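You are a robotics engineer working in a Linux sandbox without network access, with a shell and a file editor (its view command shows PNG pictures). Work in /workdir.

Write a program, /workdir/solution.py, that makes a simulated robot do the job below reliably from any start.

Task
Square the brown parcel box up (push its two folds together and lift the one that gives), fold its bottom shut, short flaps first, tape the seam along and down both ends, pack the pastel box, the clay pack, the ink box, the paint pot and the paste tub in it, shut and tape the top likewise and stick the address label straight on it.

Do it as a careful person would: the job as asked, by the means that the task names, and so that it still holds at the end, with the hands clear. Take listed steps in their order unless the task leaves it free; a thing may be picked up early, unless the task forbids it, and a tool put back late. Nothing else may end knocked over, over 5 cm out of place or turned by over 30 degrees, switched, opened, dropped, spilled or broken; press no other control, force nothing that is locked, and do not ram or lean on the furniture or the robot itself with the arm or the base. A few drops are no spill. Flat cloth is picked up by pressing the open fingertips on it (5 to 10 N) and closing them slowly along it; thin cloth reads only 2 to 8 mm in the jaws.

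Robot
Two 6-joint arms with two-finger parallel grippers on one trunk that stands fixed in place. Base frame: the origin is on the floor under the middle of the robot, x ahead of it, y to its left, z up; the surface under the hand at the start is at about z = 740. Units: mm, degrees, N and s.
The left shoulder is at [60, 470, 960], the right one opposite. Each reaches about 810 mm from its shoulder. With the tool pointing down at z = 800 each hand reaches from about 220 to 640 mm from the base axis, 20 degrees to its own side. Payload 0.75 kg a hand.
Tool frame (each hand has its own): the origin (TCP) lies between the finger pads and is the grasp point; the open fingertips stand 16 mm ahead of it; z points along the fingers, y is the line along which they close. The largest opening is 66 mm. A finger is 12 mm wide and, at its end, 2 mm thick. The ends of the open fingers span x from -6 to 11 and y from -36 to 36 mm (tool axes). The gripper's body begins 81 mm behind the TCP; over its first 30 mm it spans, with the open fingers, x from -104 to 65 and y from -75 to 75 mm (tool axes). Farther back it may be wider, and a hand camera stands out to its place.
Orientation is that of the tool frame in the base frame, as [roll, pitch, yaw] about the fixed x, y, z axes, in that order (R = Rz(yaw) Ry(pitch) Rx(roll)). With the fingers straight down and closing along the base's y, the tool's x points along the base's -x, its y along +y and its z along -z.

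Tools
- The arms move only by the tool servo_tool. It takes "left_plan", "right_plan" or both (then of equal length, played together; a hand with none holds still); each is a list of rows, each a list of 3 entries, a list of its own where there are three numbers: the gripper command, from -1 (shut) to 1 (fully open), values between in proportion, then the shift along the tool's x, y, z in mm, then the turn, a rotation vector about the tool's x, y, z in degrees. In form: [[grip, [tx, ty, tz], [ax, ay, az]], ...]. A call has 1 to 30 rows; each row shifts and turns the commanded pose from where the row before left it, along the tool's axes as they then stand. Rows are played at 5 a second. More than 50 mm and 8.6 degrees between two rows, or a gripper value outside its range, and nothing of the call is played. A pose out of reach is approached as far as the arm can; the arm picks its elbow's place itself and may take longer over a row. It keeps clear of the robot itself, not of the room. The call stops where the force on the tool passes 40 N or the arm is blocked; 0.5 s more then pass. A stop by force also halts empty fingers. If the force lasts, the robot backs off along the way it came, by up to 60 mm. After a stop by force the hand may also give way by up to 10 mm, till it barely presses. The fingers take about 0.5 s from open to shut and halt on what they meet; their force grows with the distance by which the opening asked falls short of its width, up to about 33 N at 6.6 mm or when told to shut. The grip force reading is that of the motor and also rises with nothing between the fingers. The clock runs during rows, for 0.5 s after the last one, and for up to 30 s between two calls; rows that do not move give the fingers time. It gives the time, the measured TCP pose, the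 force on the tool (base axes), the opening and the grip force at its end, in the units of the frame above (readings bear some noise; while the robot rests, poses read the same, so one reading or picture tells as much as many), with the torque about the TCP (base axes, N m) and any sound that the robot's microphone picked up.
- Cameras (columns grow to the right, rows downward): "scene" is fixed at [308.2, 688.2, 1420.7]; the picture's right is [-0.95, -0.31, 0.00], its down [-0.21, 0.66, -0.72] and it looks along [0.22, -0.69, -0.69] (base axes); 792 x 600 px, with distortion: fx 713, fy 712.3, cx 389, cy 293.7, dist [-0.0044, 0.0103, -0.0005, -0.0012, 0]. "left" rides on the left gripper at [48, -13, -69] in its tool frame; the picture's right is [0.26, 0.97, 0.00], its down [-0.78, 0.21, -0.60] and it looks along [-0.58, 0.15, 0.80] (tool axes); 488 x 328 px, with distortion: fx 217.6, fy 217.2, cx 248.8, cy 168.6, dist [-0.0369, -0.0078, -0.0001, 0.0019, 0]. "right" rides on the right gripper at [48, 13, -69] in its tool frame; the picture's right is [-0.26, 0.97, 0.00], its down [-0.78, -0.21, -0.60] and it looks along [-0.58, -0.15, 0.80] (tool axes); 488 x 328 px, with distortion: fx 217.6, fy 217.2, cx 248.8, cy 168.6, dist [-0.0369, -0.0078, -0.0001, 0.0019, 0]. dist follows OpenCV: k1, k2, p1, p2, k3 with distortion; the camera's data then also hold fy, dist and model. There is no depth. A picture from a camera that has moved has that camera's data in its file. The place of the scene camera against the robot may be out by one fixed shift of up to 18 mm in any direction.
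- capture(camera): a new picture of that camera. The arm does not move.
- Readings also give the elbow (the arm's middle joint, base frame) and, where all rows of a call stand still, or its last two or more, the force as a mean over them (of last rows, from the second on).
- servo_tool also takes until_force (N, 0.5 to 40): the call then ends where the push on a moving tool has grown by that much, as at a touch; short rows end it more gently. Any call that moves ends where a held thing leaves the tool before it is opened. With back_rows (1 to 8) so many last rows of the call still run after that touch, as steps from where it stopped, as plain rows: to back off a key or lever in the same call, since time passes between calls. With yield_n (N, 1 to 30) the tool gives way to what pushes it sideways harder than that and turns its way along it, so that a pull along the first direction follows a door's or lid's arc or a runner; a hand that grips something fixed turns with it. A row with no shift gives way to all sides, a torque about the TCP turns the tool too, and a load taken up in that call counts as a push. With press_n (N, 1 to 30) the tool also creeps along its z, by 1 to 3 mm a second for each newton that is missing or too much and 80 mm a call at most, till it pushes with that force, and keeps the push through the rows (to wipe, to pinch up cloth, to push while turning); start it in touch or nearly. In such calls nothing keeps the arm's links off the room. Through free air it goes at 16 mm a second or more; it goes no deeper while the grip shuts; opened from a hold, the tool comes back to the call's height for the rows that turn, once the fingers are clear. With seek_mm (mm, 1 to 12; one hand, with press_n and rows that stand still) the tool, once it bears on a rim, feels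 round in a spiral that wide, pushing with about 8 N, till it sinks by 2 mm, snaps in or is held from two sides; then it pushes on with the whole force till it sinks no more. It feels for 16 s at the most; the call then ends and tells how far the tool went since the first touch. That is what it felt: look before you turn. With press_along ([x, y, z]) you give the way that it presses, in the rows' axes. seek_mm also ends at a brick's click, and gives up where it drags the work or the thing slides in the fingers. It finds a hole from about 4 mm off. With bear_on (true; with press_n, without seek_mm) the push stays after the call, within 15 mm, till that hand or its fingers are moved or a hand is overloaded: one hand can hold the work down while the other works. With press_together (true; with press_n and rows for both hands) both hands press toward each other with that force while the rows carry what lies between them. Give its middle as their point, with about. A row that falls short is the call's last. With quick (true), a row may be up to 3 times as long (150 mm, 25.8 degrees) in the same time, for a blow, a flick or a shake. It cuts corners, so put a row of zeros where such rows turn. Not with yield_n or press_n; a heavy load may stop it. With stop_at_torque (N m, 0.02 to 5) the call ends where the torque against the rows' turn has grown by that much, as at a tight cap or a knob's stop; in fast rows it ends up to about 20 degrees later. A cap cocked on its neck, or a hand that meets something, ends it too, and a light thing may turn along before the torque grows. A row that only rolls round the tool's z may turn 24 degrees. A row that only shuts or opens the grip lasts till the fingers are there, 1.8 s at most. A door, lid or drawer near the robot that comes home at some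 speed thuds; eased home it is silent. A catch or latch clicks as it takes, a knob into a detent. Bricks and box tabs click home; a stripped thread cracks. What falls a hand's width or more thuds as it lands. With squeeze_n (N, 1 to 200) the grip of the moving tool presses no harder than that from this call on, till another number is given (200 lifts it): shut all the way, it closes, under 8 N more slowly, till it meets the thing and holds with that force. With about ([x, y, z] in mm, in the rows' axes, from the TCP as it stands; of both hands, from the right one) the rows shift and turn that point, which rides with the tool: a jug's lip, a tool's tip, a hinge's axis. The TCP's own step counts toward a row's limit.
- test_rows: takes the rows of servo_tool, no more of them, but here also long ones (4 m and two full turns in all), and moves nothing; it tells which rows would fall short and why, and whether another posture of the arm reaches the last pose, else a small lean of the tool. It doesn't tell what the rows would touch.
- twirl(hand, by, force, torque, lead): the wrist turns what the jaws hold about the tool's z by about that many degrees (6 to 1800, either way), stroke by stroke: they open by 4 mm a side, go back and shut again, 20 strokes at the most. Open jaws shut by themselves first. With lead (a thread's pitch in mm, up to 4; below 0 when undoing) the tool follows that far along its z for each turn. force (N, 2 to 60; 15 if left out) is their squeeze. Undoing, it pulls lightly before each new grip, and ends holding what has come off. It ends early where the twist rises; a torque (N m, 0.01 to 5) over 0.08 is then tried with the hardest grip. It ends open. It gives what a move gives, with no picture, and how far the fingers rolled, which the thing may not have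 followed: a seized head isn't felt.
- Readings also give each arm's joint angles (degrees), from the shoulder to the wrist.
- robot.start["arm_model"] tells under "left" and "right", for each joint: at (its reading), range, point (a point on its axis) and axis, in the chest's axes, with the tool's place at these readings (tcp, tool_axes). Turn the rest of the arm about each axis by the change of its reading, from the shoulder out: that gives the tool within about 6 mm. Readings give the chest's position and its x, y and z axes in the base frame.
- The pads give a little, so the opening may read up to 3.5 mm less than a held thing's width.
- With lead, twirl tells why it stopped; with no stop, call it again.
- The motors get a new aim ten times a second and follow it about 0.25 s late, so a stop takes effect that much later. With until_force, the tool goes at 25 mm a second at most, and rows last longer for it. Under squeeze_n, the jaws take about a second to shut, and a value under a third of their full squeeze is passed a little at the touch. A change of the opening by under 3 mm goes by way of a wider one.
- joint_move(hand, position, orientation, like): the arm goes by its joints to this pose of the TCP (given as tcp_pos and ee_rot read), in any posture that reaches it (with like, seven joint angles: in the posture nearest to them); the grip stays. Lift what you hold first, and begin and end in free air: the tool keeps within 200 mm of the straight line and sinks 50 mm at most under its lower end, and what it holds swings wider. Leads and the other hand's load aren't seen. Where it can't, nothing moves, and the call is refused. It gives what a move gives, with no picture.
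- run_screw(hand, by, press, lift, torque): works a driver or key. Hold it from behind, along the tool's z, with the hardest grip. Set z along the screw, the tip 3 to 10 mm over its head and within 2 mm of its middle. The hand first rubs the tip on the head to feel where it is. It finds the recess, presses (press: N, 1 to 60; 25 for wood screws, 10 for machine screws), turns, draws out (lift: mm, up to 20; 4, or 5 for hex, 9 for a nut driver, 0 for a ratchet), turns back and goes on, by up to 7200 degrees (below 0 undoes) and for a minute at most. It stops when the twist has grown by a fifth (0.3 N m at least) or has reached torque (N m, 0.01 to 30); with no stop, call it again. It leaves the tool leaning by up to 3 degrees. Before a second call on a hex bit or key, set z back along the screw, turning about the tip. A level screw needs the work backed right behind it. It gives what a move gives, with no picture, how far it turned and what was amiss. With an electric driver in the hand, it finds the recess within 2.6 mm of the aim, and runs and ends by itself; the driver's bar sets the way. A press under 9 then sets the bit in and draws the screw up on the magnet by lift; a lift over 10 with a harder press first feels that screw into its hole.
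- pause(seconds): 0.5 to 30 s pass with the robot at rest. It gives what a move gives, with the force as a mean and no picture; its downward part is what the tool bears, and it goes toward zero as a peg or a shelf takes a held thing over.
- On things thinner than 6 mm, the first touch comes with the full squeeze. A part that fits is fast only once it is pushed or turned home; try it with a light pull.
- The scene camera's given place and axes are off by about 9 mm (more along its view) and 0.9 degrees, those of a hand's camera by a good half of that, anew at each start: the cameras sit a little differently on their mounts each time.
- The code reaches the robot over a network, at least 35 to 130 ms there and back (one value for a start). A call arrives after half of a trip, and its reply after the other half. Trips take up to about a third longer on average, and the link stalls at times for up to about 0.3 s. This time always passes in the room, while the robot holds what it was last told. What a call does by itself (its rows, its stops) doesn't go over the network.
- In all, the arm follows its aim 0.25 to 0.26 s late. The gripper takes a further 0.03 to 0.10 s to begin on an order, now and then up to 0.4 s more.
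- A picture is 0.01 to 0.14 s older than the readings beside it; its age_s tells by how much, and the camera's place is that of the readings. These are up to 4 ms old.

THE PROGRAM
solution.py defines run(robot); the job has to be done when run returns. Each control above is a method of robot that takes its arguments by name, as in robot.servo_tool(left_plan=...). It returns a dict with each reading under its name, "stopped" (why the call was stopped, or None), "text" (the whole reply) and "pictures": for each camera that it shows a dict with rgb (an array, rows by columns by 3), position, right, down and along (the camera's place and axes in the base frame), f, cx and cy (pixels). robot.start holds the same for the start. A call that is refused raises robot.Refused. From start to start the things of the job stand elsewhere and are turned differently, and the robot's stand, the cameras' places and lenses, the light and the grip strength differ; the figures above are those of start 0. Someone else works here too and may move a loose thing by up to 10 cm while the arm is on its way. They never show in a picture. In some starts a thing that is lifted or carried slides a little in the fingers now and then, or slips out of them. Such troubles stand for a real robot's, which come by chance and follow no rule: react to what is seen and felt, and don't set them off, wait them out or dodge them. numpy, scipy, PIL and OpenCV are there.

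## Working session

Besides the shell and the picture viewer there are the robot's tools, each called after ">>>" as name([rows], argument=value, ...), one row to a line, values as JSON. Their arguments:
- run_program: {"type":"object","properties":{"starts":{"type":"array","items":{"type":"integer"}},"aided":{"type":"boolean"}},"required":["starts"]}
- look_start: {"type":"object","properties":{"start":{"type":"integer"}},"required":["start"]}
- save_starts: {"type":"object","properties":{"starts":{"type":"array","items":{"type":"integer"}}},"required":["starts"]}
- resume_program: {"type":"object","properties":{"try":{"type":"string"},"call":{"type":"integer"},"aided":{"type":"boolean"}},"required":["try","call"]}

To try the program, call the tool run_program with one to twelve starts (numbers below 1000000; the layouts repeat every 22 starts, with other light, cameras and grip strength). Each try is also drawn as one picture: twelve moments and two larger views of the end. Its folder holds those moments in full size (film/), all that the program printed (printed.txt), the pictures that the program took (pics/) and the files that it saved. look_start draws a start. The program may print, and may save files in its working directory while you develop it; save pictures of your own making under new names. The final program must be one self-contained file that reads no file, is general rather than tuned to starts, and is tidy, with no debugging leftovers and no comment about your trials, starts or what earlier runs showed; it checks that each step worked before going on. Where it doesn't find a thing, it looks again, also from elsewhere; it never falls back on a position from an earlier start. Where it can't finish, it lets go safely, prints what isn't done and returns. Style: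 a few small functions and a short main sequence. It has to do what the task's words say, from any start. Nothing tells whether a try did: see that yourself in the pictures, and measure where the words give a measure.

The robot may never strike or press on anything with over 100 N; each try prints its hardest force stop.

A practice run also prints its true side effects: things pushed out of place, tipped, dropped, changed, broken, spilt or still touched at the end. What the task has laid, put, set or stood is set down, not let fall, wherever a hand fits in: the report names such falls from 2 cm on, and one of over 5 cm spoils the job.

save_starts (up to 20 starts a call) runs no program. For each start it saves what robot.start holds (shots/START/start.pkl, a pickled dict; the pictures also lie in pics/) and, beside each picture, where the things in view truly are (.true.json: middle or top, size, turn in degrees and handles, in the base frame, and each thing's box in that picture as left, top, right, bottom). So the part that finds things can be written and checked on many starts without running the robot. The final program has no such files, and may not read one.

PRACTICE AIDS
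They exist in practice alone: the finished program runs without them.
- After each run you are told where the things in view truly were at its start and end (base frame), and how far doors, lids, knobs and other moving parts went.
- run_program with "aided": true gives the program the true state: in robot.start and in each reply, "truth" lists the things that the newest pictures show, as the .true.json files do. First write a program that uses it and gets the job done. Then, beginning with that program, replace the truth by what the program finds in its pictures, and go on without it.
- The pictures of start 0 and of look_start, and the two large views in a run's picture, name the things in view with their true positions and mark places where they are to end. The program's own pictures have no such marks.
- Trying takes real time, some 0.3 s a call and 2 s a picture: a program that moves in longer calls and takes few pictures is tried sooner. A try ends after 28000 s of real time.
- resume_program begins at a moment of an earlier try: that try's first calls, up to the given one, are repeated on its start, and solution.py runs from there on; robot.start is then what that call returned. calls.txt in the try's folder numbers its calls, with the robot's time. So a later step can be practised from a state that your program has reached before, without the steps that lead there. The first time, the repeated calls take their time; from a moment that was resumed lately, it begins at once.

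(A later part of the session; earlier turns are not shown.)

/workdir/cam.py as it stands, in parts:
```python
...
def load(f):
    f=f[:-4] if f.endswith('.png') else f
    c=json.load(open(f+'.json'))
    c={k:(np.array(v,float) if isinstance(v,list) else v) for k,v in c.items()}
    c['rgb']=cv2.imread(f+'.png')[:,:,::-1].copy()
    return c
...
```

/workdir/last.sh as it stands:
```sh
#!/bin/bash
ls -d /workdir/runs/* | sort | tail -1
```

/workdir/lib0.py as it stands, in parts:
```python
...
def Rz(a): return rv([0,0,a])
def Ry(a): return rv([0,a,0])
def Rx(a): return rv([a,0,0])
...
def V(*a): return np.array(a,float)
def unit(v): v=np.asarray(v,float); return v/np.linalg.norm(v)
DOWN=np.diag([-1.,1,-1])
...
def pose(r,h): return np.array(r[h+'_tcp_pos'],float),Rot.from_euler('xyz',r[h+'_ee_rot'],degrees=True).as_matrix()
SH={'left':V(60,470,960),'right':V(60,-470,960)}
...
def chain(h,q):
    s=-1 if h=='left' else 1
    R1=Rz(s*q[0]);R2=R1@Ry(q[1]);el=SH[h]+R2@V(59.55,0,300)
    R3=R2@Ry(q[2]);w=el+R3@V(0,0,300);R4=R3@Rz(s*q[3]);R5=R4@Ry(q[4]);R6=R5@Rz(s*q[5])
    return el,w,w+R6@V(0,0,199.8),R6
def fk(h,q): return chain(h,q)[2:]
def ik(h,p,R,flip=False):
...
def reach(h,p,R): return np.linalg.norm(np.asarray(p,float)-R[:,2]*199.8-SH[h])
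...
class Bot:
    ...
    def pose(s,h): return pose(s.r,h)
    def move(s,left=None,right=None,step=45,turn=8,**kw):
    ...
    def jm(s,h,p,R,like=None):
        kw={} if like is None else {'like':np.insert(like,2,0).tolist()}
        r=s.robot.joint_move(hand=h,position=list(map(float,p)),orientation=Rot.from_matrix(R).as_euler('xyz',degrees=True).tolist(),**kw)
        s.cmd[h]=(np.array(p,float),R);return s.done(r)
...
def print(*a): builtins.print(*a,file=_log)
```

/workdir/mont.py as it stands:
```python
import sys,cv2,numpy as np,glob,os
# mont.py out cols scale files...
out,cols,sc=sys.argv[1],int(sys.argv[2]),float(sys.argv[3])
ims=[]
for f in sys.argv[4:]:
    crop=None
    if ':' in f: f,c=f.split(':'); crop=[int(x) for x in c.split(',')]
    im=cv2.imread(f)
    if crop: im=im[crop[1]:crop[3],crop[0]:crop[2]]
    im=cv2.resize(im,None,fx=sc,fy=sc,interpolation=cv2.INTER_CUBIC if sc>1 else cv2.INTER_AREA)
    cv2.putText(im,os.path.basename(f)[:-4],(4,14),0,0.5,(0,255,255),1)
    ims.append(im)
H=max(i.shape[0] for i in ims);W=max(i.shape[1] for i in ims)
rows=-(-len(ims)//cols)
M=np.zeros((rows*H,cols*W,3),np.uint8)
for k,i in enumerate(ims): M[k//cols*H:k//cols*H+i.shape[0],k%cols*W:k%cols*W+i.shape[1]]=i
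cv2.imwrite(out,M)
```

```bash
cd /workdir; L=$(./last.sh); cat $L/log.txt; python3 mont.py v/a.png 3 .9 $(ls $L/pics/*left.png | grep -v 000_ | head -4) $(ls $L/pics/*scene.png | grep -v 000_ | sed 's/$/:100,150,588,478/')
```

```text
[[-0.   0.9  0.4]
 [ 1.   0.   0. ]
 [-0.   0.4 -0.9]] [-24.1  -0.  -28.9]
  stopped: touch
#4 touch t9 l:[343  -6 769] e[-3  3  0] F[-1  2  1] w66 r:[ 464 -132  792] e[-6 -2 -8] F[0 0 0] w0 | box[465, -25, 742] y-90 t0 bb0 bt0 bw178 fb0 lb0 lw2 rb-0 rw2
740.3300545082299
  stopped: touch
#5 hold t11 l:[343  -6 769] e[-3  4  0] F[ 0 -1  0] w66 r:[ 466 -131  769] e[-4 -1  0] F[1 1 2] w0 | box[466, -24, 742] y-90 t0 bb0 bt0 bw178 fb0 lb0 rb-0 rt-0 rw2
#7 up t13 l:[342  -5 769] e[ -4   5 -10] F[ 1 -3 -2] w66 r:[ 466 -131  769] e[-4 -1  3] F[2 1 2] w0 | box[466, -24, 742] y-90 t0 bb0 bt0 bw178 fb0 lb0 rb-0 rt-0 rw2
[318.   -4.6 739.8]
#8 340 t14 l:[360  -8 778] e[-4  2  3] F[-2  7  1] w66 r:[ 466 -131  769] e[-4 -1  3] F[1 1 1] w0 | box[466, -24, 742] y-90 t0 bb0 bt0 bw178 fb0 lb0 lw2 rb-0 rw2
[336.1  -7.6 749.1]
#10 356 t16 l:[372 -10 777] e[-8  0  2] F[-4  6  2] w66 r:[ 466 -131  769] e[-4 -1  3] F[2 1 1] w0 bb0 bt0 bw178 fb0 lb0 lw2 rb-0 rt-0 rw2
[348.4  -9.7 748.3]
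#12 362 t17 l:[381  -4 781] e[-5  6 -8] F[-1  3 -2] w66 r:[ 466 -132  769] e[-4 -2  3] F[2 0 2] w0 bb0 bt0 bw178 fb0 lb0 lw2 rb-0 rt-0 rw2
[357.3  -4.2 752.5]
#14 370 t19 l:[388  -3 789] e[ -6   7 -15] F[ 0 -1 -4] w66 r:[ 466 -132  769] e[-4 -2  3] F[1 1 1] w0 bb0 bt0 bw178 fb0 lb0 lw2 rb-0 rt-0 rw2
[363.5  -3.2 760.1]
#16 390 t20 l:[408  -4 811] e[ -6   6 -14] F[ 0  1 -2] w66 r:[ 466 -132  769] e[-4 -2  3] F[1 1 1] w0 bb0 bt0 bw178 fb0 lb0 lw2 rb-0 rt-0 rw2
[383.6  -3.8 781.8]
#18 415 t22 l:[434  -8 839] e[-5  2  0] F[-4  7  1] w66 r:[ 466 -132  769] e[-4 -2  3] F[1 0 1] w0 bb0 bt0 bw178 fb0 lb0 lw2 rb-0 rt-0 rw2
[410.3  -7.8 810.4]
#20 435 t24 l:[454  -8 840] e[-5  2  1] F[-6  8  0] w66 r:[ 466 -132  769] e[-4 -2  3] F[1 1 0] w0 bb0 bt0 bw178 fb0 lb0 lw2 rb-0 rt-0 rw2
[430.   -8.3 810.9]
#23 rel t27 l:[352  -9 857] e[ -2   1 -12] F[ 4 -8 -2] w66 r:[ 466 -132  769] e[-4 -2  3] F[1 0 2] w0 bb0 bt0 bw178 fb0 lb0 lw2 rb-0 rt-0 rw2
#24 rel t30 l:[352  -9 858] e[ -2   1 -11] F[ 2 -6 -1] w66 r:[ 466 -132  769] e[-4 -2  3] F[1 0 1] w0 bb0 bt0 bw178 fb0 lb0 lw2 rb-0 rt-0 rw2
```

View /workdir/v/a.png

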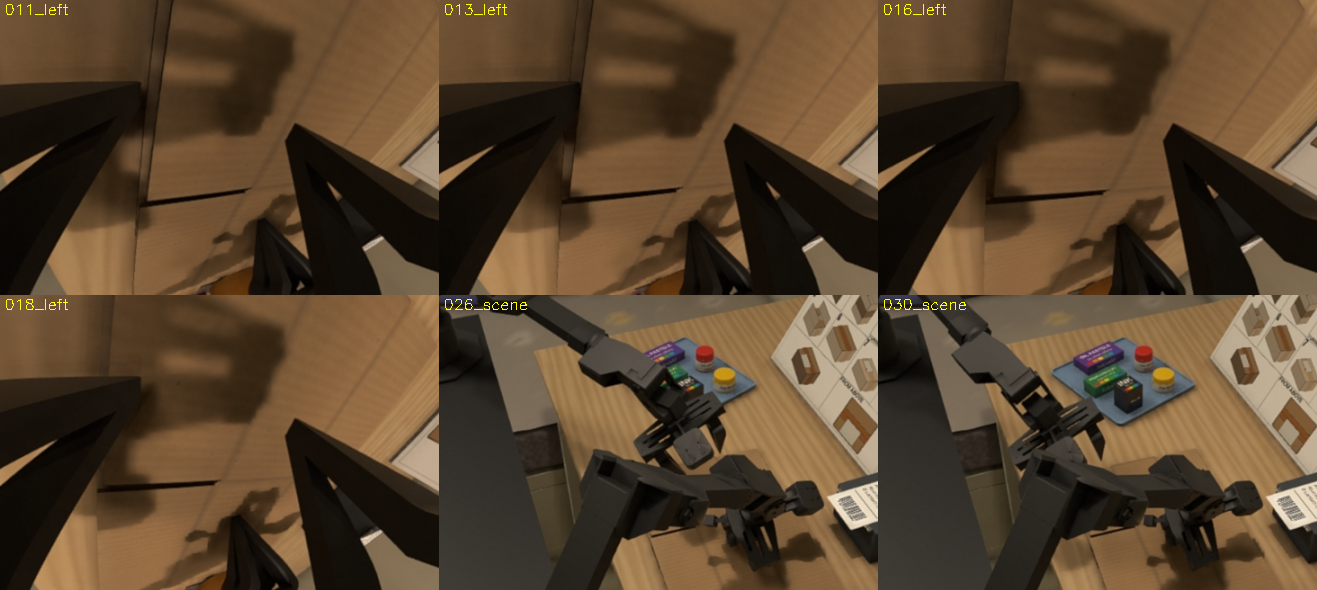

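```bash
cd /workdir; cat > solution.py <<'E'
import sys,time; sys.path.insert(0,'/workdir')
from lib0 import *
def run(robot):
    b=Bot(robot)
    rng=np.random.default_rng(0)
    b.jm('left',[400,250,1000],DOWN);b.jm('right',[400,-250,1000],DOWN)
    for i in range(16):
        W={}
        for h,sg in(('left',1),('right',-1)):
            while 1:
                p=V(rng.uniform(300,560),sg*rng.uniform(140,400),rng.uniform(880,1100));R=Rx(-sg*rng.uniform(-10,60))@Ry(rng.uniform(-50,15))@Rz(rng.uniform(-60,60))@DOWN
                if reach(h,p,R)<570 and 25<ik(h,p,R)[4]<100: break
            W[h]=(p,R,-.4)
        b.move(**W)
        for k in range(3):
            b.move(**{h:(*fk(h,ik(h,*b.cmd[h])+rng.choice([-1,1],6)*rng.uniform(1.5,3,6)*[1,1,1,1.5,1.5,1.5]),) for h in SH},step=(8,20,45)[k])
E
cat > fitf.py <<'E'
import sys;from lib0 import *
import builtins;print=builtins.print
np.set_printoptions(precision=2)
def grav(h,q):
    el,w,p,R=chain(h,q);a=np.cross([0,0,1],unit((w-SH[h])*[1,1,0]));s=-1 if h=='left' else 1
    c=w+R[:,2]*100;f=(el+w)/2;u=(SH[h]+el)/2;G=V(0,0,-9.81e-3)
    t=lambda o,ax,ms:sum(np.cross(x-o,G*m)@ax for x,m in ms)
    fa=unit(w-el);a5=(Rot.from_rotvec(np.radians(s*q[3])*fa).as_matrix())@a
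    return V(0,t(SH[h],a,[(c,.9),(f,.9),(u,.8)]),t(el,a,[(c,.9),(f,.9)]),t(w,fa*s,[(c,.9)]),t(w,a5,[(c,.9)]),0)
for run in sys.argv[1:]:
  H=pickle.load(open(run+'/hist.pkl','rb'))
  for h in SH:
    q=np.array([ik(h,*pose(r,h)) for n,c,r in H]);qc=np.array([ik(h,*c[h]) for n,c,r in H])
    D=(q-qc)[3:];dq=np.diff(q,axis=0)[2:];G=np.array([grav(h,x) for x in q[3:]]);ty=np.arange(len(D))
    for j in range(6):
        m=(np.abs(dq[:,j])>.6)&(np.abs(dq[:,j])<5);s=np.sign(dq[m,j]);g=G[m,j]
        A=np.c_[np.ones(m.sum()),g,-s,-s*abs(g)];k=np.linalg.lstsq(A,D[m,j],rcond=None)[0];print(h,j,m.sum(),k,np.std(D[m,j]-A@k).round(2),np.std(D[m,j]).round(2),g.min().round(1),g.max().round(1))
E
```

```text
(no output)
```

>>> run_program(starts=[33,38])

```text
start 33: the program ran to its end; ended at 108 s after 66 calls; force stops 0; side effects: none; picture: runs/018_start33/film.png
truly, at the start (base frame, mm): brown parcel box middle [465.0, -25.0, 742.0], turned -90.0 degrees; pastel box middle [524.0, 411.0, 757.0], turned 19.0 degrees; brown parcel box inside top [425.0, -25.0, 823.0], turned -90.0 degrees; clay pack middle [508.0, 320.0, 760.0], turned 19.0 degrees; ink box middle [529.0, 243.0, 773.0], turned 19.0 degrees; paint pot middle [607.0, 355.0, 769.0], turned 109.0 degrees; paste tub middle [619.0, 274.0, 764.0], turned 109.0 degrees; address label middle [679.0, -180.0, 815.0], turned -90.0 degrees; goods tray middle [550.0, 335.0, 745.0], turned 19.0 degrees; brown parcel box front bottom flap middle [379.0, -25.0, 742.0], turned to 0.0 degrees (shut 90.0, open 0.0); brown parcel box left bottom flap middle [383.0, 5.0, 748.0], turned to 0.0 degrees (shut 90.0, open 0.0); brown parcel box back bottom flap middle [379.0, -185.0, 751.0], turned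 to 0.0 degrees (shut 90.0, open 0.0); brown parcel box right bottom flap middle [383.0, -215.0, 745.0], turned to -0.0 degrees (shut 90.0, open 0.0); brown parcel box left wall middle [465.0, 5.0, 748.0], turned to 2.0 degrees (shut 90.0, open 0.0); brown parcel box back wall middle [465.0, -185.0, 751.0], turned to 178.0 degrees (shut 90.0, open 0.0); brown parcel box right wall middle [465.0, -215.0, 745.0], turned to 2.0 degrees (shut 90.0, open 0.0)
truly, at the end (base frame, mm): brown parcel box middle [465.0, -25.0, 742.0], turned -90.0 degrees; pastel box middle [524.0, 411.0, 757.0], turned 19.0 degrees; brown parcel box inside top [425.0, -25.0, 823.0], turned -90.0 degrees; clay pack middle [508.0, 320.0, 760.0], turned 19.0 degrees; ink box middle [529.0, 243.0, 773.0], turned 19.0 degrees; paint pot middle [607.0, 355.0, 769.0], turned 109.0 degrees; paste tub middle [619.0, 274.0, 764.0], turned 109.0 degrees; address label middle [679.0, -180.0, 815.0], turned -90.0 degrees; brown parcel box right wall middle [465.0, -215.0, 745.0], turned to 2.0 degrees (shut 90.0, open 0.0); brown parcel box back wall middle [465.0, -185.0, 751.0], turned to 178.0 degrees (shut 90.0, open 0.0); brown parcel box right bottom flap middle [383.0, -215.0, 745.0], turned to -0.0 degrees (shut 90.0, open 0.0); brown parcel box back bottom flap middle [379.0, -185.0, 751.0], turned to 0.0 degrees (shut 90.0, open 0.0); brown parcel box right top flap middle [547.0, -215.0, 745.0], turned to -0.0 degrees (shut 90.0, open 0.0); red tape gun middle [496.0, -390.0, 769.0], turned 0.0 degrees; brown parcel box back top flap middle [551.0, -185.0, 751.0], turned to 0.0 degrees (shut 90.0, open 0.0); brown parcel box front bottom flap middle [379.0, -25.0, 742.0], turned to 0.0 degrees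 (shut 90.0, open 0.0)
truly, parts that move: brown parcel box front bottom flap turns from 90 (shut) to 0 (open) degrees: 0 at the start, 0 to 0 on the way, 0 at the end; brown parcel box left bottom flap turns from 90 (shut) to 0 (open) degrees: 0 at the start, 0 to 0 on the way, 0 at the end; brown parcel box back bottom flap turns from 90 (shut) to 0 (open) degrees: 0 at the start, 0 to 0 on the way, 0 at the end; brown parcel box right bottom flap turns from 90 (shut) to 0 (open) degrees: -0 at the start, -0 to -0 on the way, -0 at the end; brown parcel box left wall turns from 90 (shut) to 0 (open) degrees: 2 at the start, 2 to 2 on the way, 2 at the end; brown parcel box back wall turns from 90 (shut) to 0 (open) degrees: 178 at the start, 178 to 178 on the way, 178 at the end; brown parcel box right wall turns from 90 (shut) to 0 (open) degrees: 2 at the start, 2 to 2 on the way, 2 at the end; brown parcel box left top flap turns from 90 (shut) to 0 (open) degrees: 0 at the start, 0 to 0 on the way, 0 at the end

start 38: the program ran to its end; ended at 105 s after 66 calls; force stops 0; side effects: none; picture: runs/018_start38/film.png
truly, at the start (base frame, mm): brown parcel box middle [465.0, -25.0, 742.0], turned -90.0 degrees; pastel box middle [394.0, 222.0, 757.0], turned 172.0 degrees; brown parcel box inside top [425.0, -25.0, 823.0], turned -90.0 degrees; clay pack middle [450.0, 295.0, 760.0], turned 172.0 degrees; ink box middle [465.0, 374.0, 773.0], turned 172.0 degrees; paint pot middle [346.0, 309.0, 769.0], turned -98.0 degrees; paste tub middle [371.0, 386.0, 764.0], turned -98.0 degrees; address label middle [679.0, -180.0, 815.0], turned -90.0 degrees; brown parcel box front bottom flap middle [379.0, -25.0, 742.0], turned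 to 0.0 degrees (shut 90.0, open 0.0); brown parcel box left bottom flap middle [383.0, 5.0, 748.0], turned to 0.0 degrees (shut 90.0, open 0.0); brown parcel box back bottom flap middle [379.0, -185.0, 751.0], turned to 0.0 degrees (shut 90.0, open 0.0); brown parcel box left wall middle [465.0, 5.0, 748.0], turned to 2.0 degrees (shut 90.0, open 0.0); brown parcel box back wall middle [465.0, -185.0, 751.0], turned to 178.0 degrees (shut 90.0, open 0.0); brown parcel box left top flap middle [547.0, 5.0, 748.0], turned to 0.0 degrees (shut 90.0, open 0.0); brown parcel box front top flap middle [551.0, -25.0, 742.0], turned to 0.0 degrees (shut 90.0, open 0.0); goods tray middle [405.0, 301.0, 745.0], turned 172.0 degrees
truly, at the end (base frame, mm): brown parcel box middle [465.0, -25.0, 742.0], turned -90.0 degrees; pastel box middle [394.0, 222.0, 757.0], turned 172.0 degrees; brown parcel box inside top [425.0, -25.0, 823.0], turned -90.0 degrees; clay pack middle [450.0, 295.0, 760.0], turned 172.0 degrees; ink box middle [465.0, 374.0, 773.0], turned 172.0 degrees; paint pot middle [346.0, 309.0, 769.0], turned -98.0 degrees; paste tub middle [371.0, 386.0, 764.0], turned -98.0 degrees; address label middle [679.0, -180.0, 815.0], turned -90.0 degrees; brown parcel box back wall middle [465.0, -185.0, 751.0], turned to 178.0 degrees (shut 90.0, open 0.0); brown parcel box right bottom flap middle [383.0, -215.0, 745.0], turned to -0.0 degrees (shut 90.0, open 0.0); red tape gun middle [496.0, -390.0, 769.0], turned 0.0 degrees; brown parcel box back bottom flap middle [379.0, -185.0, 751.0], turned to 0.0 degrees (shut 90.0, open 0.0); brown parcel box back top flap middle [551.0, -185.0, 751.0], turned to 0.0 degrees (shut 90.0, open 0.0); goods tray middle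 [405.0, 301.0, 745.0], turned 172.0 degrees; label feeder middle [705.0, -180.0, 777.0], turned -90.0 degrees; brown parcel box front bottom flap middle [379.0, -25.0, 742.0], turned to 0.0 degrees (shut 90.0, open 0.0)
truly, parts that move: brown parcel box front bottom flap turns from 90 (shut) to 0 (open) degrees: 0 at the start, 0 to 0 on the way, 0 at the end; brown parcel box left bottom flap turns from 90 (shut) to 0 (open) degrees: 0 at the start, 0 to 0 on the way, 0 at the end; brown parcel box back bottom flap turns from 90 (shut) to 0 (open) degrees: 0 at the start, 0 to 0 on the way, 0 at the end; brown parcel box left wall turns from 90 (shut) to 0 (open) degrees: 2 at the start, 2 to 2 on the way, 2 at the end; brown parcel box back wall turns from 90 (shut) to 0 (open) degrees: 178 at the start, 178 to 178 on the way, 178 at the end; brown parcel box left top flap turns from 90 (shut) to 0 (open) degrees: 0 at the start, 0 to 0 on the way, 0 at the end; brown parcel box front top flap turns from 90 (shut) to 0 (open) degrees: 0 at the start, 0 to 0 on the way, 0 at the end; brown parcel box back top flap turns from 90 (shut) to 0 (open) degrees: 0 at the start, 0 to 0 on the way, 0 at the end
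```

```bash
cd /workdir; python3 fitf.py $(ls -d runs/* | tail -2)
```

```text
left 0 52 [0.01 0.   0.1  0.  ] 0.15 0.18 0.0 0.0
left 1 44 [0.01 0.14 0.34 0.06] 0.18 0.73 1.6 8.6
left 2 46 [-0.32  0.21  0.47 -0.01] 0.26 0.53 2.9 4.6
left 3 50 [0.11 0.39 0.19 0.11] 0.25 0.34 -0.6 0.5
left 4 48 [ 0.02 -0.02  0.17  0.29] 0.19 0.3 -0.4 0.6
left 5 49 [0.03 0.   0.2  0.  ] 0.29 0.34 0.0 0.0
right 0 50 [-0.16  0.    0.11  0.  ] 0.18 0.21 0.0 0.0
right 1 47 [0.22 0.12 0.25 0.06] 0.16 0.6 2.0 9.0
right 2 49 [-0.57  0.24 -0.05  0.12] 0.26 0.51 2.7 4.3
right 3 50 [-0.05  0.55  0.26 -0.05] 0.22 0.36 -0.7 0.3
right 4 49 [ 0.13  0.14  0.3  -0.36] 0.23 0.33 -0.4 0.4
right 5 48 [-0.12  0.    0.09  0.  ] 0.29 0.3 0.0 0.0
left 0 52 [-0.03  0.    0.11  0.  ] 0.19 0.22 0.0 0.0
left 1 42 [0.08 0.13 0.2  0.08] 0.19 0.7 1.6 8.6
left 2 47 [-1.    0.39  0.47 -0.04] 0.3 0.5 2.9 4.6
left 3 50 [0.13 0.31 0.2  0.07] 0.2 0.29 -0.6 0.4
left 4 48 [-0.01  0.26  0.23  0.06] 0.26 0.37 -0.4 0.6
left 5 48 [0.03 0.   0.2  0.  ] 0.28 0.34 0.0 0.0
right 0 50 [-0.16  0.    0.12  0.  ] 0.23 0.26 0.0 0.0
right 1 43 [0.45 0.09 0.3  0.06] 0.19 0.59 2.1 9.0
right 2 49 [-0.77  0.29  0.58 -0.05] 0.25 0.51 2.7 4.3
right 3 50 [-0.01  0.59  0.18  0.07] 0.25 0.36 -0.7 0.3
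right 4 49 [ 0.11  0.12  0.21 -0.02] 0.24 0.32 -0.4 0.4
right 5 48 [-0.12  0.    0.22  0.  ] 0.31 0.37 0.0 0.0
```

```bash
cd /workdir; ls; cat lib0.py; cat cam.py; cat mont.py; cat last.sh
```

```text
__pycache__
cam.py
fitf.py
fitk.py
kin.py
last.sh
lib0.py
mont.py
pics
runs
shots
solution.py
start0
tab.py
v
import numpy as np, cv2, math, pickle, os
from scipy.spatial.transform import Rotation as Rot
np.set_printoptions(precision=1,suppress=True,linewidth=160)
def rv(v): return Rot.from_rotvec(np.radians(v)).as_matrix()
def Rz(a): return rv([0,0,a])
def Ry(a): return rv([0,a,0])
def Rx(a): return rv([a,0,0])
def logd(R): return np.degrees(Rot.from_matrix(R).as_rotvec())
def V(*a): return np.array(a,float)
def unit(v): v=np.asarray(v,float); return v/np.linalg.norm(v)
DOWN=np.diag([-1.,1,-1])
def frame(z,y=None,x=None):
    z=unit(z)
    if y is not None:
        y=unit(np.asarray(y,float)-z*np.dot(y,z)); x=np.cross(y,z)
    else:
        x=unit(np.asarray(x,float)-z*np.dot(x,z)); y=np.cross(z,x)
    return np.array([x,y,z]).T
def pose(r,h): return np.array(r[h+'_tcp_pos'],float),Rot.from_euler('xyz',r[h+'_ee_rot'],degrees=True).as_matrix()
SH={'left':V(60,470,960),'right':V(60,-470,960)}
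LO=V(-175,-104,2,-175,-105,-175);HI=V(175,70,178,175,126,175)
def chain(h,q):
    s=-1 if h=='left' else 1
    R1=Rz(s*q[0]);R2=R1@Ry(q[1]);el=SH[h]+R2@V(59.55,0,300)
    R3=R2@Ry(q[2]);w=el+R3@V(0,0,300);R4=R3@Rz(s*q[3]);R5=R4@Ry(q[4]);R6=R5@Rz(s*q[5])
    return el,w,w+R6@V(0,0,199.8),R6
def fk(h,q): return chain(h,q)[2:]
def ik(h,p,R,flip=False):
    s=-1 if h=='left' else 1
    w=np.asarray(p,float)-R[:,2]*199.8-SH[h]
    a=math.degrees(math.atan2(w[1],w[0]));r=math.hypot(w[0],w[1]);d=np.linalg.norm(w)
    L1=math.hypot(59.55,300);b=math.degrees(math.atan2(59.55,300))
    c=(d*d-L1*L1-9e4)/(600*L1)
    if c>1: return None
    e=math.degrees(math.acos(c))
    q2=math.degrees(math.atan2(r,w[2])-math.atan2(300*math.sin(math.radians(e)),L1+300*c))-b
    q3=e+b
    M=(Rz(a)@Ry(q2+q3)).T@R
    q4=math.degrees(math.atan2(M[1,2],M[0,2]));q5=math.degrees(math.acos(np.clip(M[2,2],-1,1)));q6=math.degrees(math.atan2(M[2,1],-M[2,0]))
    if flip: q4,q5,q6=(q4+360)%360-180,-q5,(q6+360)%360-180
    return V(s*a,q2,q3,s*q4,q5,s*q6)
def reach(h,p,R): return np.linalg.norm(np.asarray(p,float)-R[:,2]*199.8-SH[h])
def joints(r,h): return np.delete(np.array(r[h+'_joint angles']),2)
class Bot:
    def __init__(s,robot,state=None):
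        s.robot=robot;s.r=robot.start;s.n=0
        s.cmd={h:pose(s.r,h) for h in SH};s.g={h:1. for h in SH}
        if state: s.cmd,s.g,s.n=pickle.load(open(f'/workdir/runs/{state[0]}/state.pkl','rb'))[state[1]]
        s.states={};s.hist=[]
    def done(s,r):
        s.n+=1
        if 'clock' in r: s.r=r
        s.last=r
        s.states[s.n]=(dict(s.cmd),dict(s.g),s.n);pickle.dump(s.states,open('state.pkl','wb'))
        s.hist.append((s.n,dict(s.cmd),{k:v for k,v in r.items() if k!='pictures'}));pickle.dump(s.hist,open('hist.pkl','wb'))
        return r
    def pose(s,h): return pose(s.r,h)
    def move(s,left=None,right=None,step=45,turn=8,**kw):
        ways={h:(w if isinstance(w,list) else [w]) for h,w in(('left',left),('right',right)) if w is not None}
        N=max(len(w) for w in ways.values());P={h:[] for h in ways};cur={h:(*s.cmd[h],s.g[h]) for h in ways}
        for i in range(N):
            tg={};n=1
            for h,w in ways.items():
                t=w[min(i,len(w)-1)];p,R,g=cur[h]
                q=p if t[0] is None else np.array(t[0],float);S=R if len(t)<2 or t[1] is None else t[1];g=t[2] if len(t)>2 else g
                tg[h]=(q,S,g);n=max(n,math.ceil(max(np.linalg.norm(q-p)/step,np.linalg.norm(logd(R.T@S))/turn)-1e-6))
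            for h in ways:
                p,R,_=cur[h];q,S,g=tg[h];a=logd(R.T@S)
                for k in range(1,n+1): P[h].append((p+(q-p)*k/n,R@rv(a*k/n),g))
                cur[h]=tg[h]
        M=len(next(iter(P.values())))
        for i in range(0,M,30):
            plans={};c0=dict(s.cmd)
            for h in ways:
                p,R=s.cmd[h];rows=[]
                for q,S,g in P[h][i:i+30]:
                    if reach(h,q,S)>604: print('OUT OF REACH',h,q,reach(h,q,S))
                    rows.append([float(g),(R.T@(q-p)).tolist(),logd(R.T@S).tolist()]);p,R=q,S
                plans[h+'_plan']=rows;s.cmd[h]=(p,R);s.g[h]=g
            r=s.robot.servo_tool(**plans,**kw)
            if r['stopped']:
                print('  stopped:',r['stopped'] if 'as much as was asked' not in r['stopped'] else 'touch')
                import re
                m=re.search(r'row (\d+)',r['stopped'])
                for h in ways:
                    if "row's line" in r['stopped']:
                        k=i+int(m.group(1))-1;a=P[h][k-1] if k>i else c0[h];e=P[h][k];d=e[0]-a[0]
                        f=np.clip((pose(r,h)[0]-a[0])@d/max(d@d,1e-9),-9,1) if d@d>1e-6 else 0
                        s.cmd[h]=(a[0]+f*d,a[1]@rv(logd(a[1].T@e[1])*max(f,0)))
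                    else: s.cmd[h]=pose(r,h)
            s.done(r)
            if r['stopped']: break
        return r
    def grip(s,h,g,**kw): return s.move(**{h:(None,None,g)},**kw)
    def pic(s,c='scene'): return s.done(s.robot.capture(camera=c))['pictures'][c]
    def pause(s,t): return s.done(s.robot.pause(seconds=t))
    def jm(s,h,p,R,like=None):
        kw={} if like is None else {'like':np.insert(like,2,0).tolist()}
        r=s.robot.joint_move(hand=h,position=list(map(float,p)),orientation=Rot.from_matrix(R).as_euler('xyz',degrees=True).tolist(),**kw)
        s.cmd[h]=(np.array(p,float),R);return s.done(r)
    def truth(s): return {t['name'].replace('brown parcel ',''):t for t in s.last.get('truth',s.r.get('truth',[]))} if hasattr(s,'last') else {t['name'].replace('brown parcel ',''):t for t in s.r.get('truth',[])}
    def show(s,tag,hands='lr'):
        o=f'#{s.n} {tag} t{s.r["clock"]:.0f}'
        for h in SH:
            if h[0] in hands:
                p,R=s.pose(h);o+=f' {h[0]}:{p.round().astype(int)} e{(p-s.cmd[h][0]).round().astype(int)} F{np.round(s.r[h+"_contact_force"]).astype(int)} w{s.r[h+"_width"]:.0f}'
        T=s.truth()
        if 'box' in T: b=T['box'];o+=f' | box{[int(x) for x in b["centre"]]} y{b["yaw"]:.0f} t{b["tilt"]}'
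        for k,t in sorted(T.items()):
            if k.startswith('box ') and 'now' in t: o+=' '+''.join(w[0] for w in k.split()[1:3])+f'{t["now"]:.0f}'
        print(o)
import builtins
_log=open('log.txt','w',buffering=1) if os.path.basename(os.getcwd())!='workdir' else None
def print(*a): builtins.print(*a,file=_log)
import numpy as np, cv2, json
def load(f):
    f=f[:-4] if f.endswith('.png') else f
    c=json.load(open(f+'.json'))
    c={k:(np.array(v,float) if isinstance(v,list) else v) for k,v in c.items()}
    c['rgb']=cv2.imread(f+'.png')[:,:,::-1].copy()
    return c
def axes(c): return np.array([c['right'],c['down'],c['along']],float)
def proj(c,P):
    q=(np.asarray(P,float)-c['position'])@axes(c).T
    z=np.maximum(q[...,2],1e-3)
    x,y=q[...,0]/z,q[...,1]/z
    k1,k2,p1,p2,k3=c['dist'];r2=np.minimum(x*x+y*y,3.0);d=1+k1*r2+k2*r2*r2+k3*r2**3
    return np.stack([c['f']*(x*d+2*p1*x*y+p2*(r2+2*x*x))+c['cx'],c['fy']*(y*d+p1*(r2+2*y*y)+2*p2*x*y)+c['cy']],-1)
def ray(c,uv):
    uv=np.asarray(uv,float)
    K=np.array([[c['f'],0,c['cx']],[0,c['fy'],c['cy']],[0,0,1]])
    n=cv2.undistortPoints(uv.reshape(-1,1,2),K,np.array(c['dist'],float)).reshape(-1,2)
    d=np.c_[n,np.ones(len(n))]@axes(c)
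    return (d/np.linalg.norm(d,axis=1,keepdims=True)).reshape(uv.shape[:-1]+(3,))
def onz(c,uv,z):
    d=ray(c,uv); return c['position']+d*((z-c['position'][2])/d[...,2:])
def top(c,z,x0,x1,y0,y1,s=2,grid=50):
    # rows: x decreasing, cols: y decreasing
    X,Y=np.meshgrid(np.arange(x1,x0,-1/s),np.arange(y1,y0,-1/s),indexing='ij')
    uv=proj(c,np.stack([X,Y,np.full_like(X,z)],-1)).astype(np.float32)
    im=cv2.remap(c['rgb'][:,:,::-1],uv[...,0],uv[...,1],cv2.INTER_CUBIC).copy()
    if grid:
        ov=im.copy()
        for x in range(int(np.ceil(x0/grid)*grid),int(x1),grid):
            r=int((x1-x)*s);cv2.line(ov,(0,r),(im.shape[1],r),(255,255,0),1);cv2.putText(im,str(x),(0,r-2),0,.4,(0,255,255));cv2.putText(ov,str(x),(0,r-2),0,.4,(0,255,255))
        for y in range(int(np.ceil(y0/grid)*grid),int(y1),grid):
            r=int((y1-y)*s);cv2.line(ov,(r,0),(r,im.shape[0]),(255,255,0),1);cv2.putText(im,str(y),(r+2,10),0,.4,(0,255,255));cv2.putText(ov,str(y),(r+2,10),0,.4,(0,255,255))
        im=cv2.addWeighted(im,.7,ov,.3,0)
    return im
import sys,cv2,numpy as np,glob,os
# mont.py out cols scale files...
out,cols,sc=sys.argv[1],int(sys.argv[2]),float(sys.argv[3])
ims=[]
for f in sys.argv[4:]:
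    crop=None
    if ':' in f: f,c=f.split(':'); crop=[int(x) for x in c.split(',')]
    im=cv2.imread(f)
    if crop: im=im[crop[1]:crop[3],crop[0]:crop[2]]
    im=cv2.resize(im,None,fx=sc,fy=sc,interpolation=cv2.INTER_CUBIC if sc>1 else cv2.INTER_AREA)
    cv2.putText(im,os.path.basename(f)[:-4],(4,14),0,0.5,(0,255,255),1)
    ims.append(im)
H=max(i.shape[0] for i in ims);W=max(i.shape[1] for i in ims)
rows=-(-len(ims)//cols)
M=np.zeros((rows*H,cols*W,3),np.uint8)
for k,i in enumerate(ims): M[k//cols*H:k//cols*H+i.shape[0],k%cols*W:k%cols*W+i.shape[1]]=i
cv2.imwrite(out,M)
#!/bin/bash
ls -d /workdir/runs/* | sort | tail -1
```

View /workdir/start0/pics/000_scene.png

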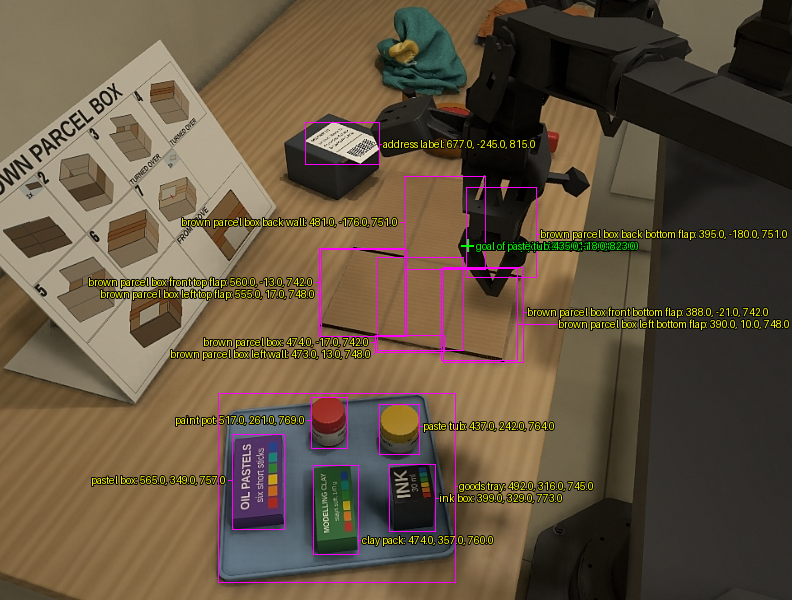

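```bash
cd /workdir; ls shots/33 shots/33/pics; python3 -c "
import json
for t in json.load(open('shots/33/pics/000_scene.true.json')) if isinstance(json.load(open('shots/33/pics/000_scene.true.json')),list) else json.load(open('shots/33/pics/000_scene.true.json')).items(): print(t)
"; cat fitf.py; ls runs
```

```text
shots/33:
pics
start.pkl

shots/33/pics:
000_left.json
000_left.png
000_left.true.json
000_right.json
000_right.png
000_right.true.json
000_scene.json
000_scene.png
000_scene.true.json
('time_s', 0.0)
('things', [{'name': 'brown parcel box', 'centre': [465.0, -25.0, 742.0], 'size': [220.0, 91.0, 4.0], 'yaw': -90.0, 'tilt': 0, 'foot_top_z': [740.0, 743.0]}, {'name': 'pastel box', 'centre': [524.0, 411.0, 757.0], 'size': [100.0, 52.0, 22.0], 'yaw': 19.0, 'tilt': 0, 'foot_top_z': [746.0, 768.0], 'box': [317, 201, 373, 239]}, {'name': 'brown parcel box inside', 'top': [425.0, -25.0, 823.0], 'size': [208.0, 148.0], 'yaw': -90.0}, {'name': 'clay pack', 'centre': [508.0, 320.0, 760.0], 'size': [85.0, 40.0, 28.0], 'yaw': 19.0, 'tilt': 0, 'foot_top_z': [746.0, 774.0], 'box': [328, 227, 377, 266]}, {'name': 'ink box', 'centre': [529.0, 243.0, 773.0], 'size': [42.0, 42.0, 55.0], 'yaw': 19.0, 'tilt': 0, 'foot_top_z': [746.0, 801.0], 'box': [362, 239, 395, 283]}, {'name': 'paint pot', 'centre': [607.0, 355.0, 769.0], 'size': [40.0, 40.0, 46.0], 'yaw': 109.0, 'tilt': 0, 'foot_top_z': [746.0, 792.0], 'box': [385, 206, 405, 237]}, {'name': 'paste tub', 'centre': [619.0, 274.0, 764.0], 'size': [46.0, 46.0, 36.0], 'yaw': 109.0, 'tilt': 0, 'foot_top_z': [746.0, 782.0], 'box': [405, 230, 429, 260]}, {'name': 'address label', 'centre': [679.0, -180.0, 815.0], 'size': [76.0, 114.0, 0.0], 'yaw': -90.0, 'tilt': 0, 'foot_top_z': [814.0, 816.0], 'box': [531, 354, 628, 411]}, {'name':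 'goods tray', 'centre': [550.0, 335.0, 745.0], 'size': [210.0, 240.0, 11.0], 'yaw': 19.0, 'tilt': 0, 'foot_top_z': [740.0, 751.0], 'box': [302, 197, 452, 296]}, {'name': 'brown parcel box front bottom flap', 'centre': [379.0, -25.0, 742.0], 'handles': [[346.0, 11.0, 742.0]], 'moves': 'turns', 'axis': [0.0, 1.0, 0.0], 'pivot': [419.0, -25.0, 742.0], 'now': 0.0, 'shut_open': [90.0, 0.0], 'box': [302, 358, 383, 458]}, {'name': 'brown parcel box left bottom flap', 'centre': [383.0, 5.0, 748.0], 'handles': [[350.0, -21.0, 749.0]], 'moves': 'turns', 'axis': [0.0, -1.0, 0.03], 'pivot': [423.0, 5.0, 748.0], 'now': 0.0, 'shut_open': [90.0, 0.0], 'box': [305, 343, 386, 423]}, {'name': 'brown parcel box back bottom flap', 'centre': [379.0, -185.0, 751.0], 'handles': [[346.0, -221.0, 751.0]], 'moves': 'turns', 'axis': [0.0, -1.0, 0.0], 'pivot': [419.0, -185.0, 751.0], 'now': 0.0, 'shut_open': [90.0, 0.0], 'box': [334, 411, 443, 547]}, {'name': 'brown parcel box right bottom flap', 'centre': [383.0, -215.0, 745.0], 'handles': [[350.0, -189.0, 744.0]], 'moves': 'turns', 'axis': [0.0, 1.0, -0.03], 'pivot': [423.0, -215.0, 745.0], 'now': -0.0, 'shut_open': [90.0, 0.0], 'box': [388, 527, 444, 548]}, {'name': 'brown parcel box left wall', 'centre': [465.0, 5.0, 748.0], 'moves': 'turns', 'axis': [-1.0, 0.0, 0.0], 'pivot': [465.0, -75.0, 749.0], 'now': 2.0, 'shut_open': [90.0, 0.0], 'box': [351, 330, 438, 408]}, {'name': 'brown parcel box back wall', 'centre': [465.0, -185.0, 751.0], 'moves': 'turns', 'axis': [-1.0, 0.0, 0.0], 'pivot': [465.0, -295.0, 749.0], 'now': 178.0, 'shut_open': [90.0, 0.0], 'box': [383, 392, 509, 529]}, {'name': 'brown parcel box right wall', 'centre': [465.0, -215.0, 745.0], 'moves': 'turns', 'axis': [-1.0, 0.0, 0.0], 'pivot': [465.0, -135.0, 743.0], 'now': 2.0, 'shut_open':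 [90.0, 0.0], 'box': [447, 508, 506, 530]}])
import sys;from lib0 import *
import builtins;print=builtins.print
np.set_printoptions(precision=2)
def grav(h,q):
    el,w,p,R=chain(h,q);a=np.cross([0,0,1],unit((w-SH[h])*[1,1,0]));s=-1 if h=='left' else 1
    c=w+R[:,2]*100;f=(el+w)/2;u=(SH[h]+el)/2;G=V(0,0,-9.81e-3)
    t=lambda o,ax,ms:sum(np.cross(x-o,G*m)@ax for x,m in ms)
    fa=unit(w-el);a5=(Rot.from_rotvec(np.radians(s*q[3])*fa).as_matrix())@a
    return V(0,t(SH[h],a,[(c,.9),(f,.9),(u,.8)]),t(el,a,[(c,.9),(f,.9)]),t(w,fa*s,[(c,.9)]),t(w,a5,[(c,.9)]),0)
for run in sys.argv[1:]:
  H=pickle.load(open(run+'/hist.pkl','rb'))
  for h in SH:
    q=np.array([ik(h,*pose(r,h)) for n,c,r in H]);qc=np.array([ik(h,*c[h]) for n,c,r in H])
    D=(q-qc)[3:];dq=np.diff(q,axis=0)[2:];G=np.array([grav(h,x) for x in q[3:]]);ty=np.arange(len(D))
    for j in range(6):
        m=(np.abs(dq[:,j])>.6)&(np.abs(dq[:,j])<5);s=np.sign(dq[m,j]);g=G[m,j]
        A=np.c_[np.ones(m.sum()),g,-s,-s*abs(g)];k=np.linalg.lstsq(A,D[m,j],rcond=None)[0];print(h,j,m.sum(),k,np.std(D[m,j]-A@k).round(2),np.std(D[m,j]).round(2),g.min().round(1),g.max().round(1))
003_start11
004_start11
005_start38
006_start33
007_start33
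008_start33
009_start33
010_start33
011_start33
012_start33
013_start33
014_start33
015_start33
016_start33
017_start33
018_start33
018_start38
```

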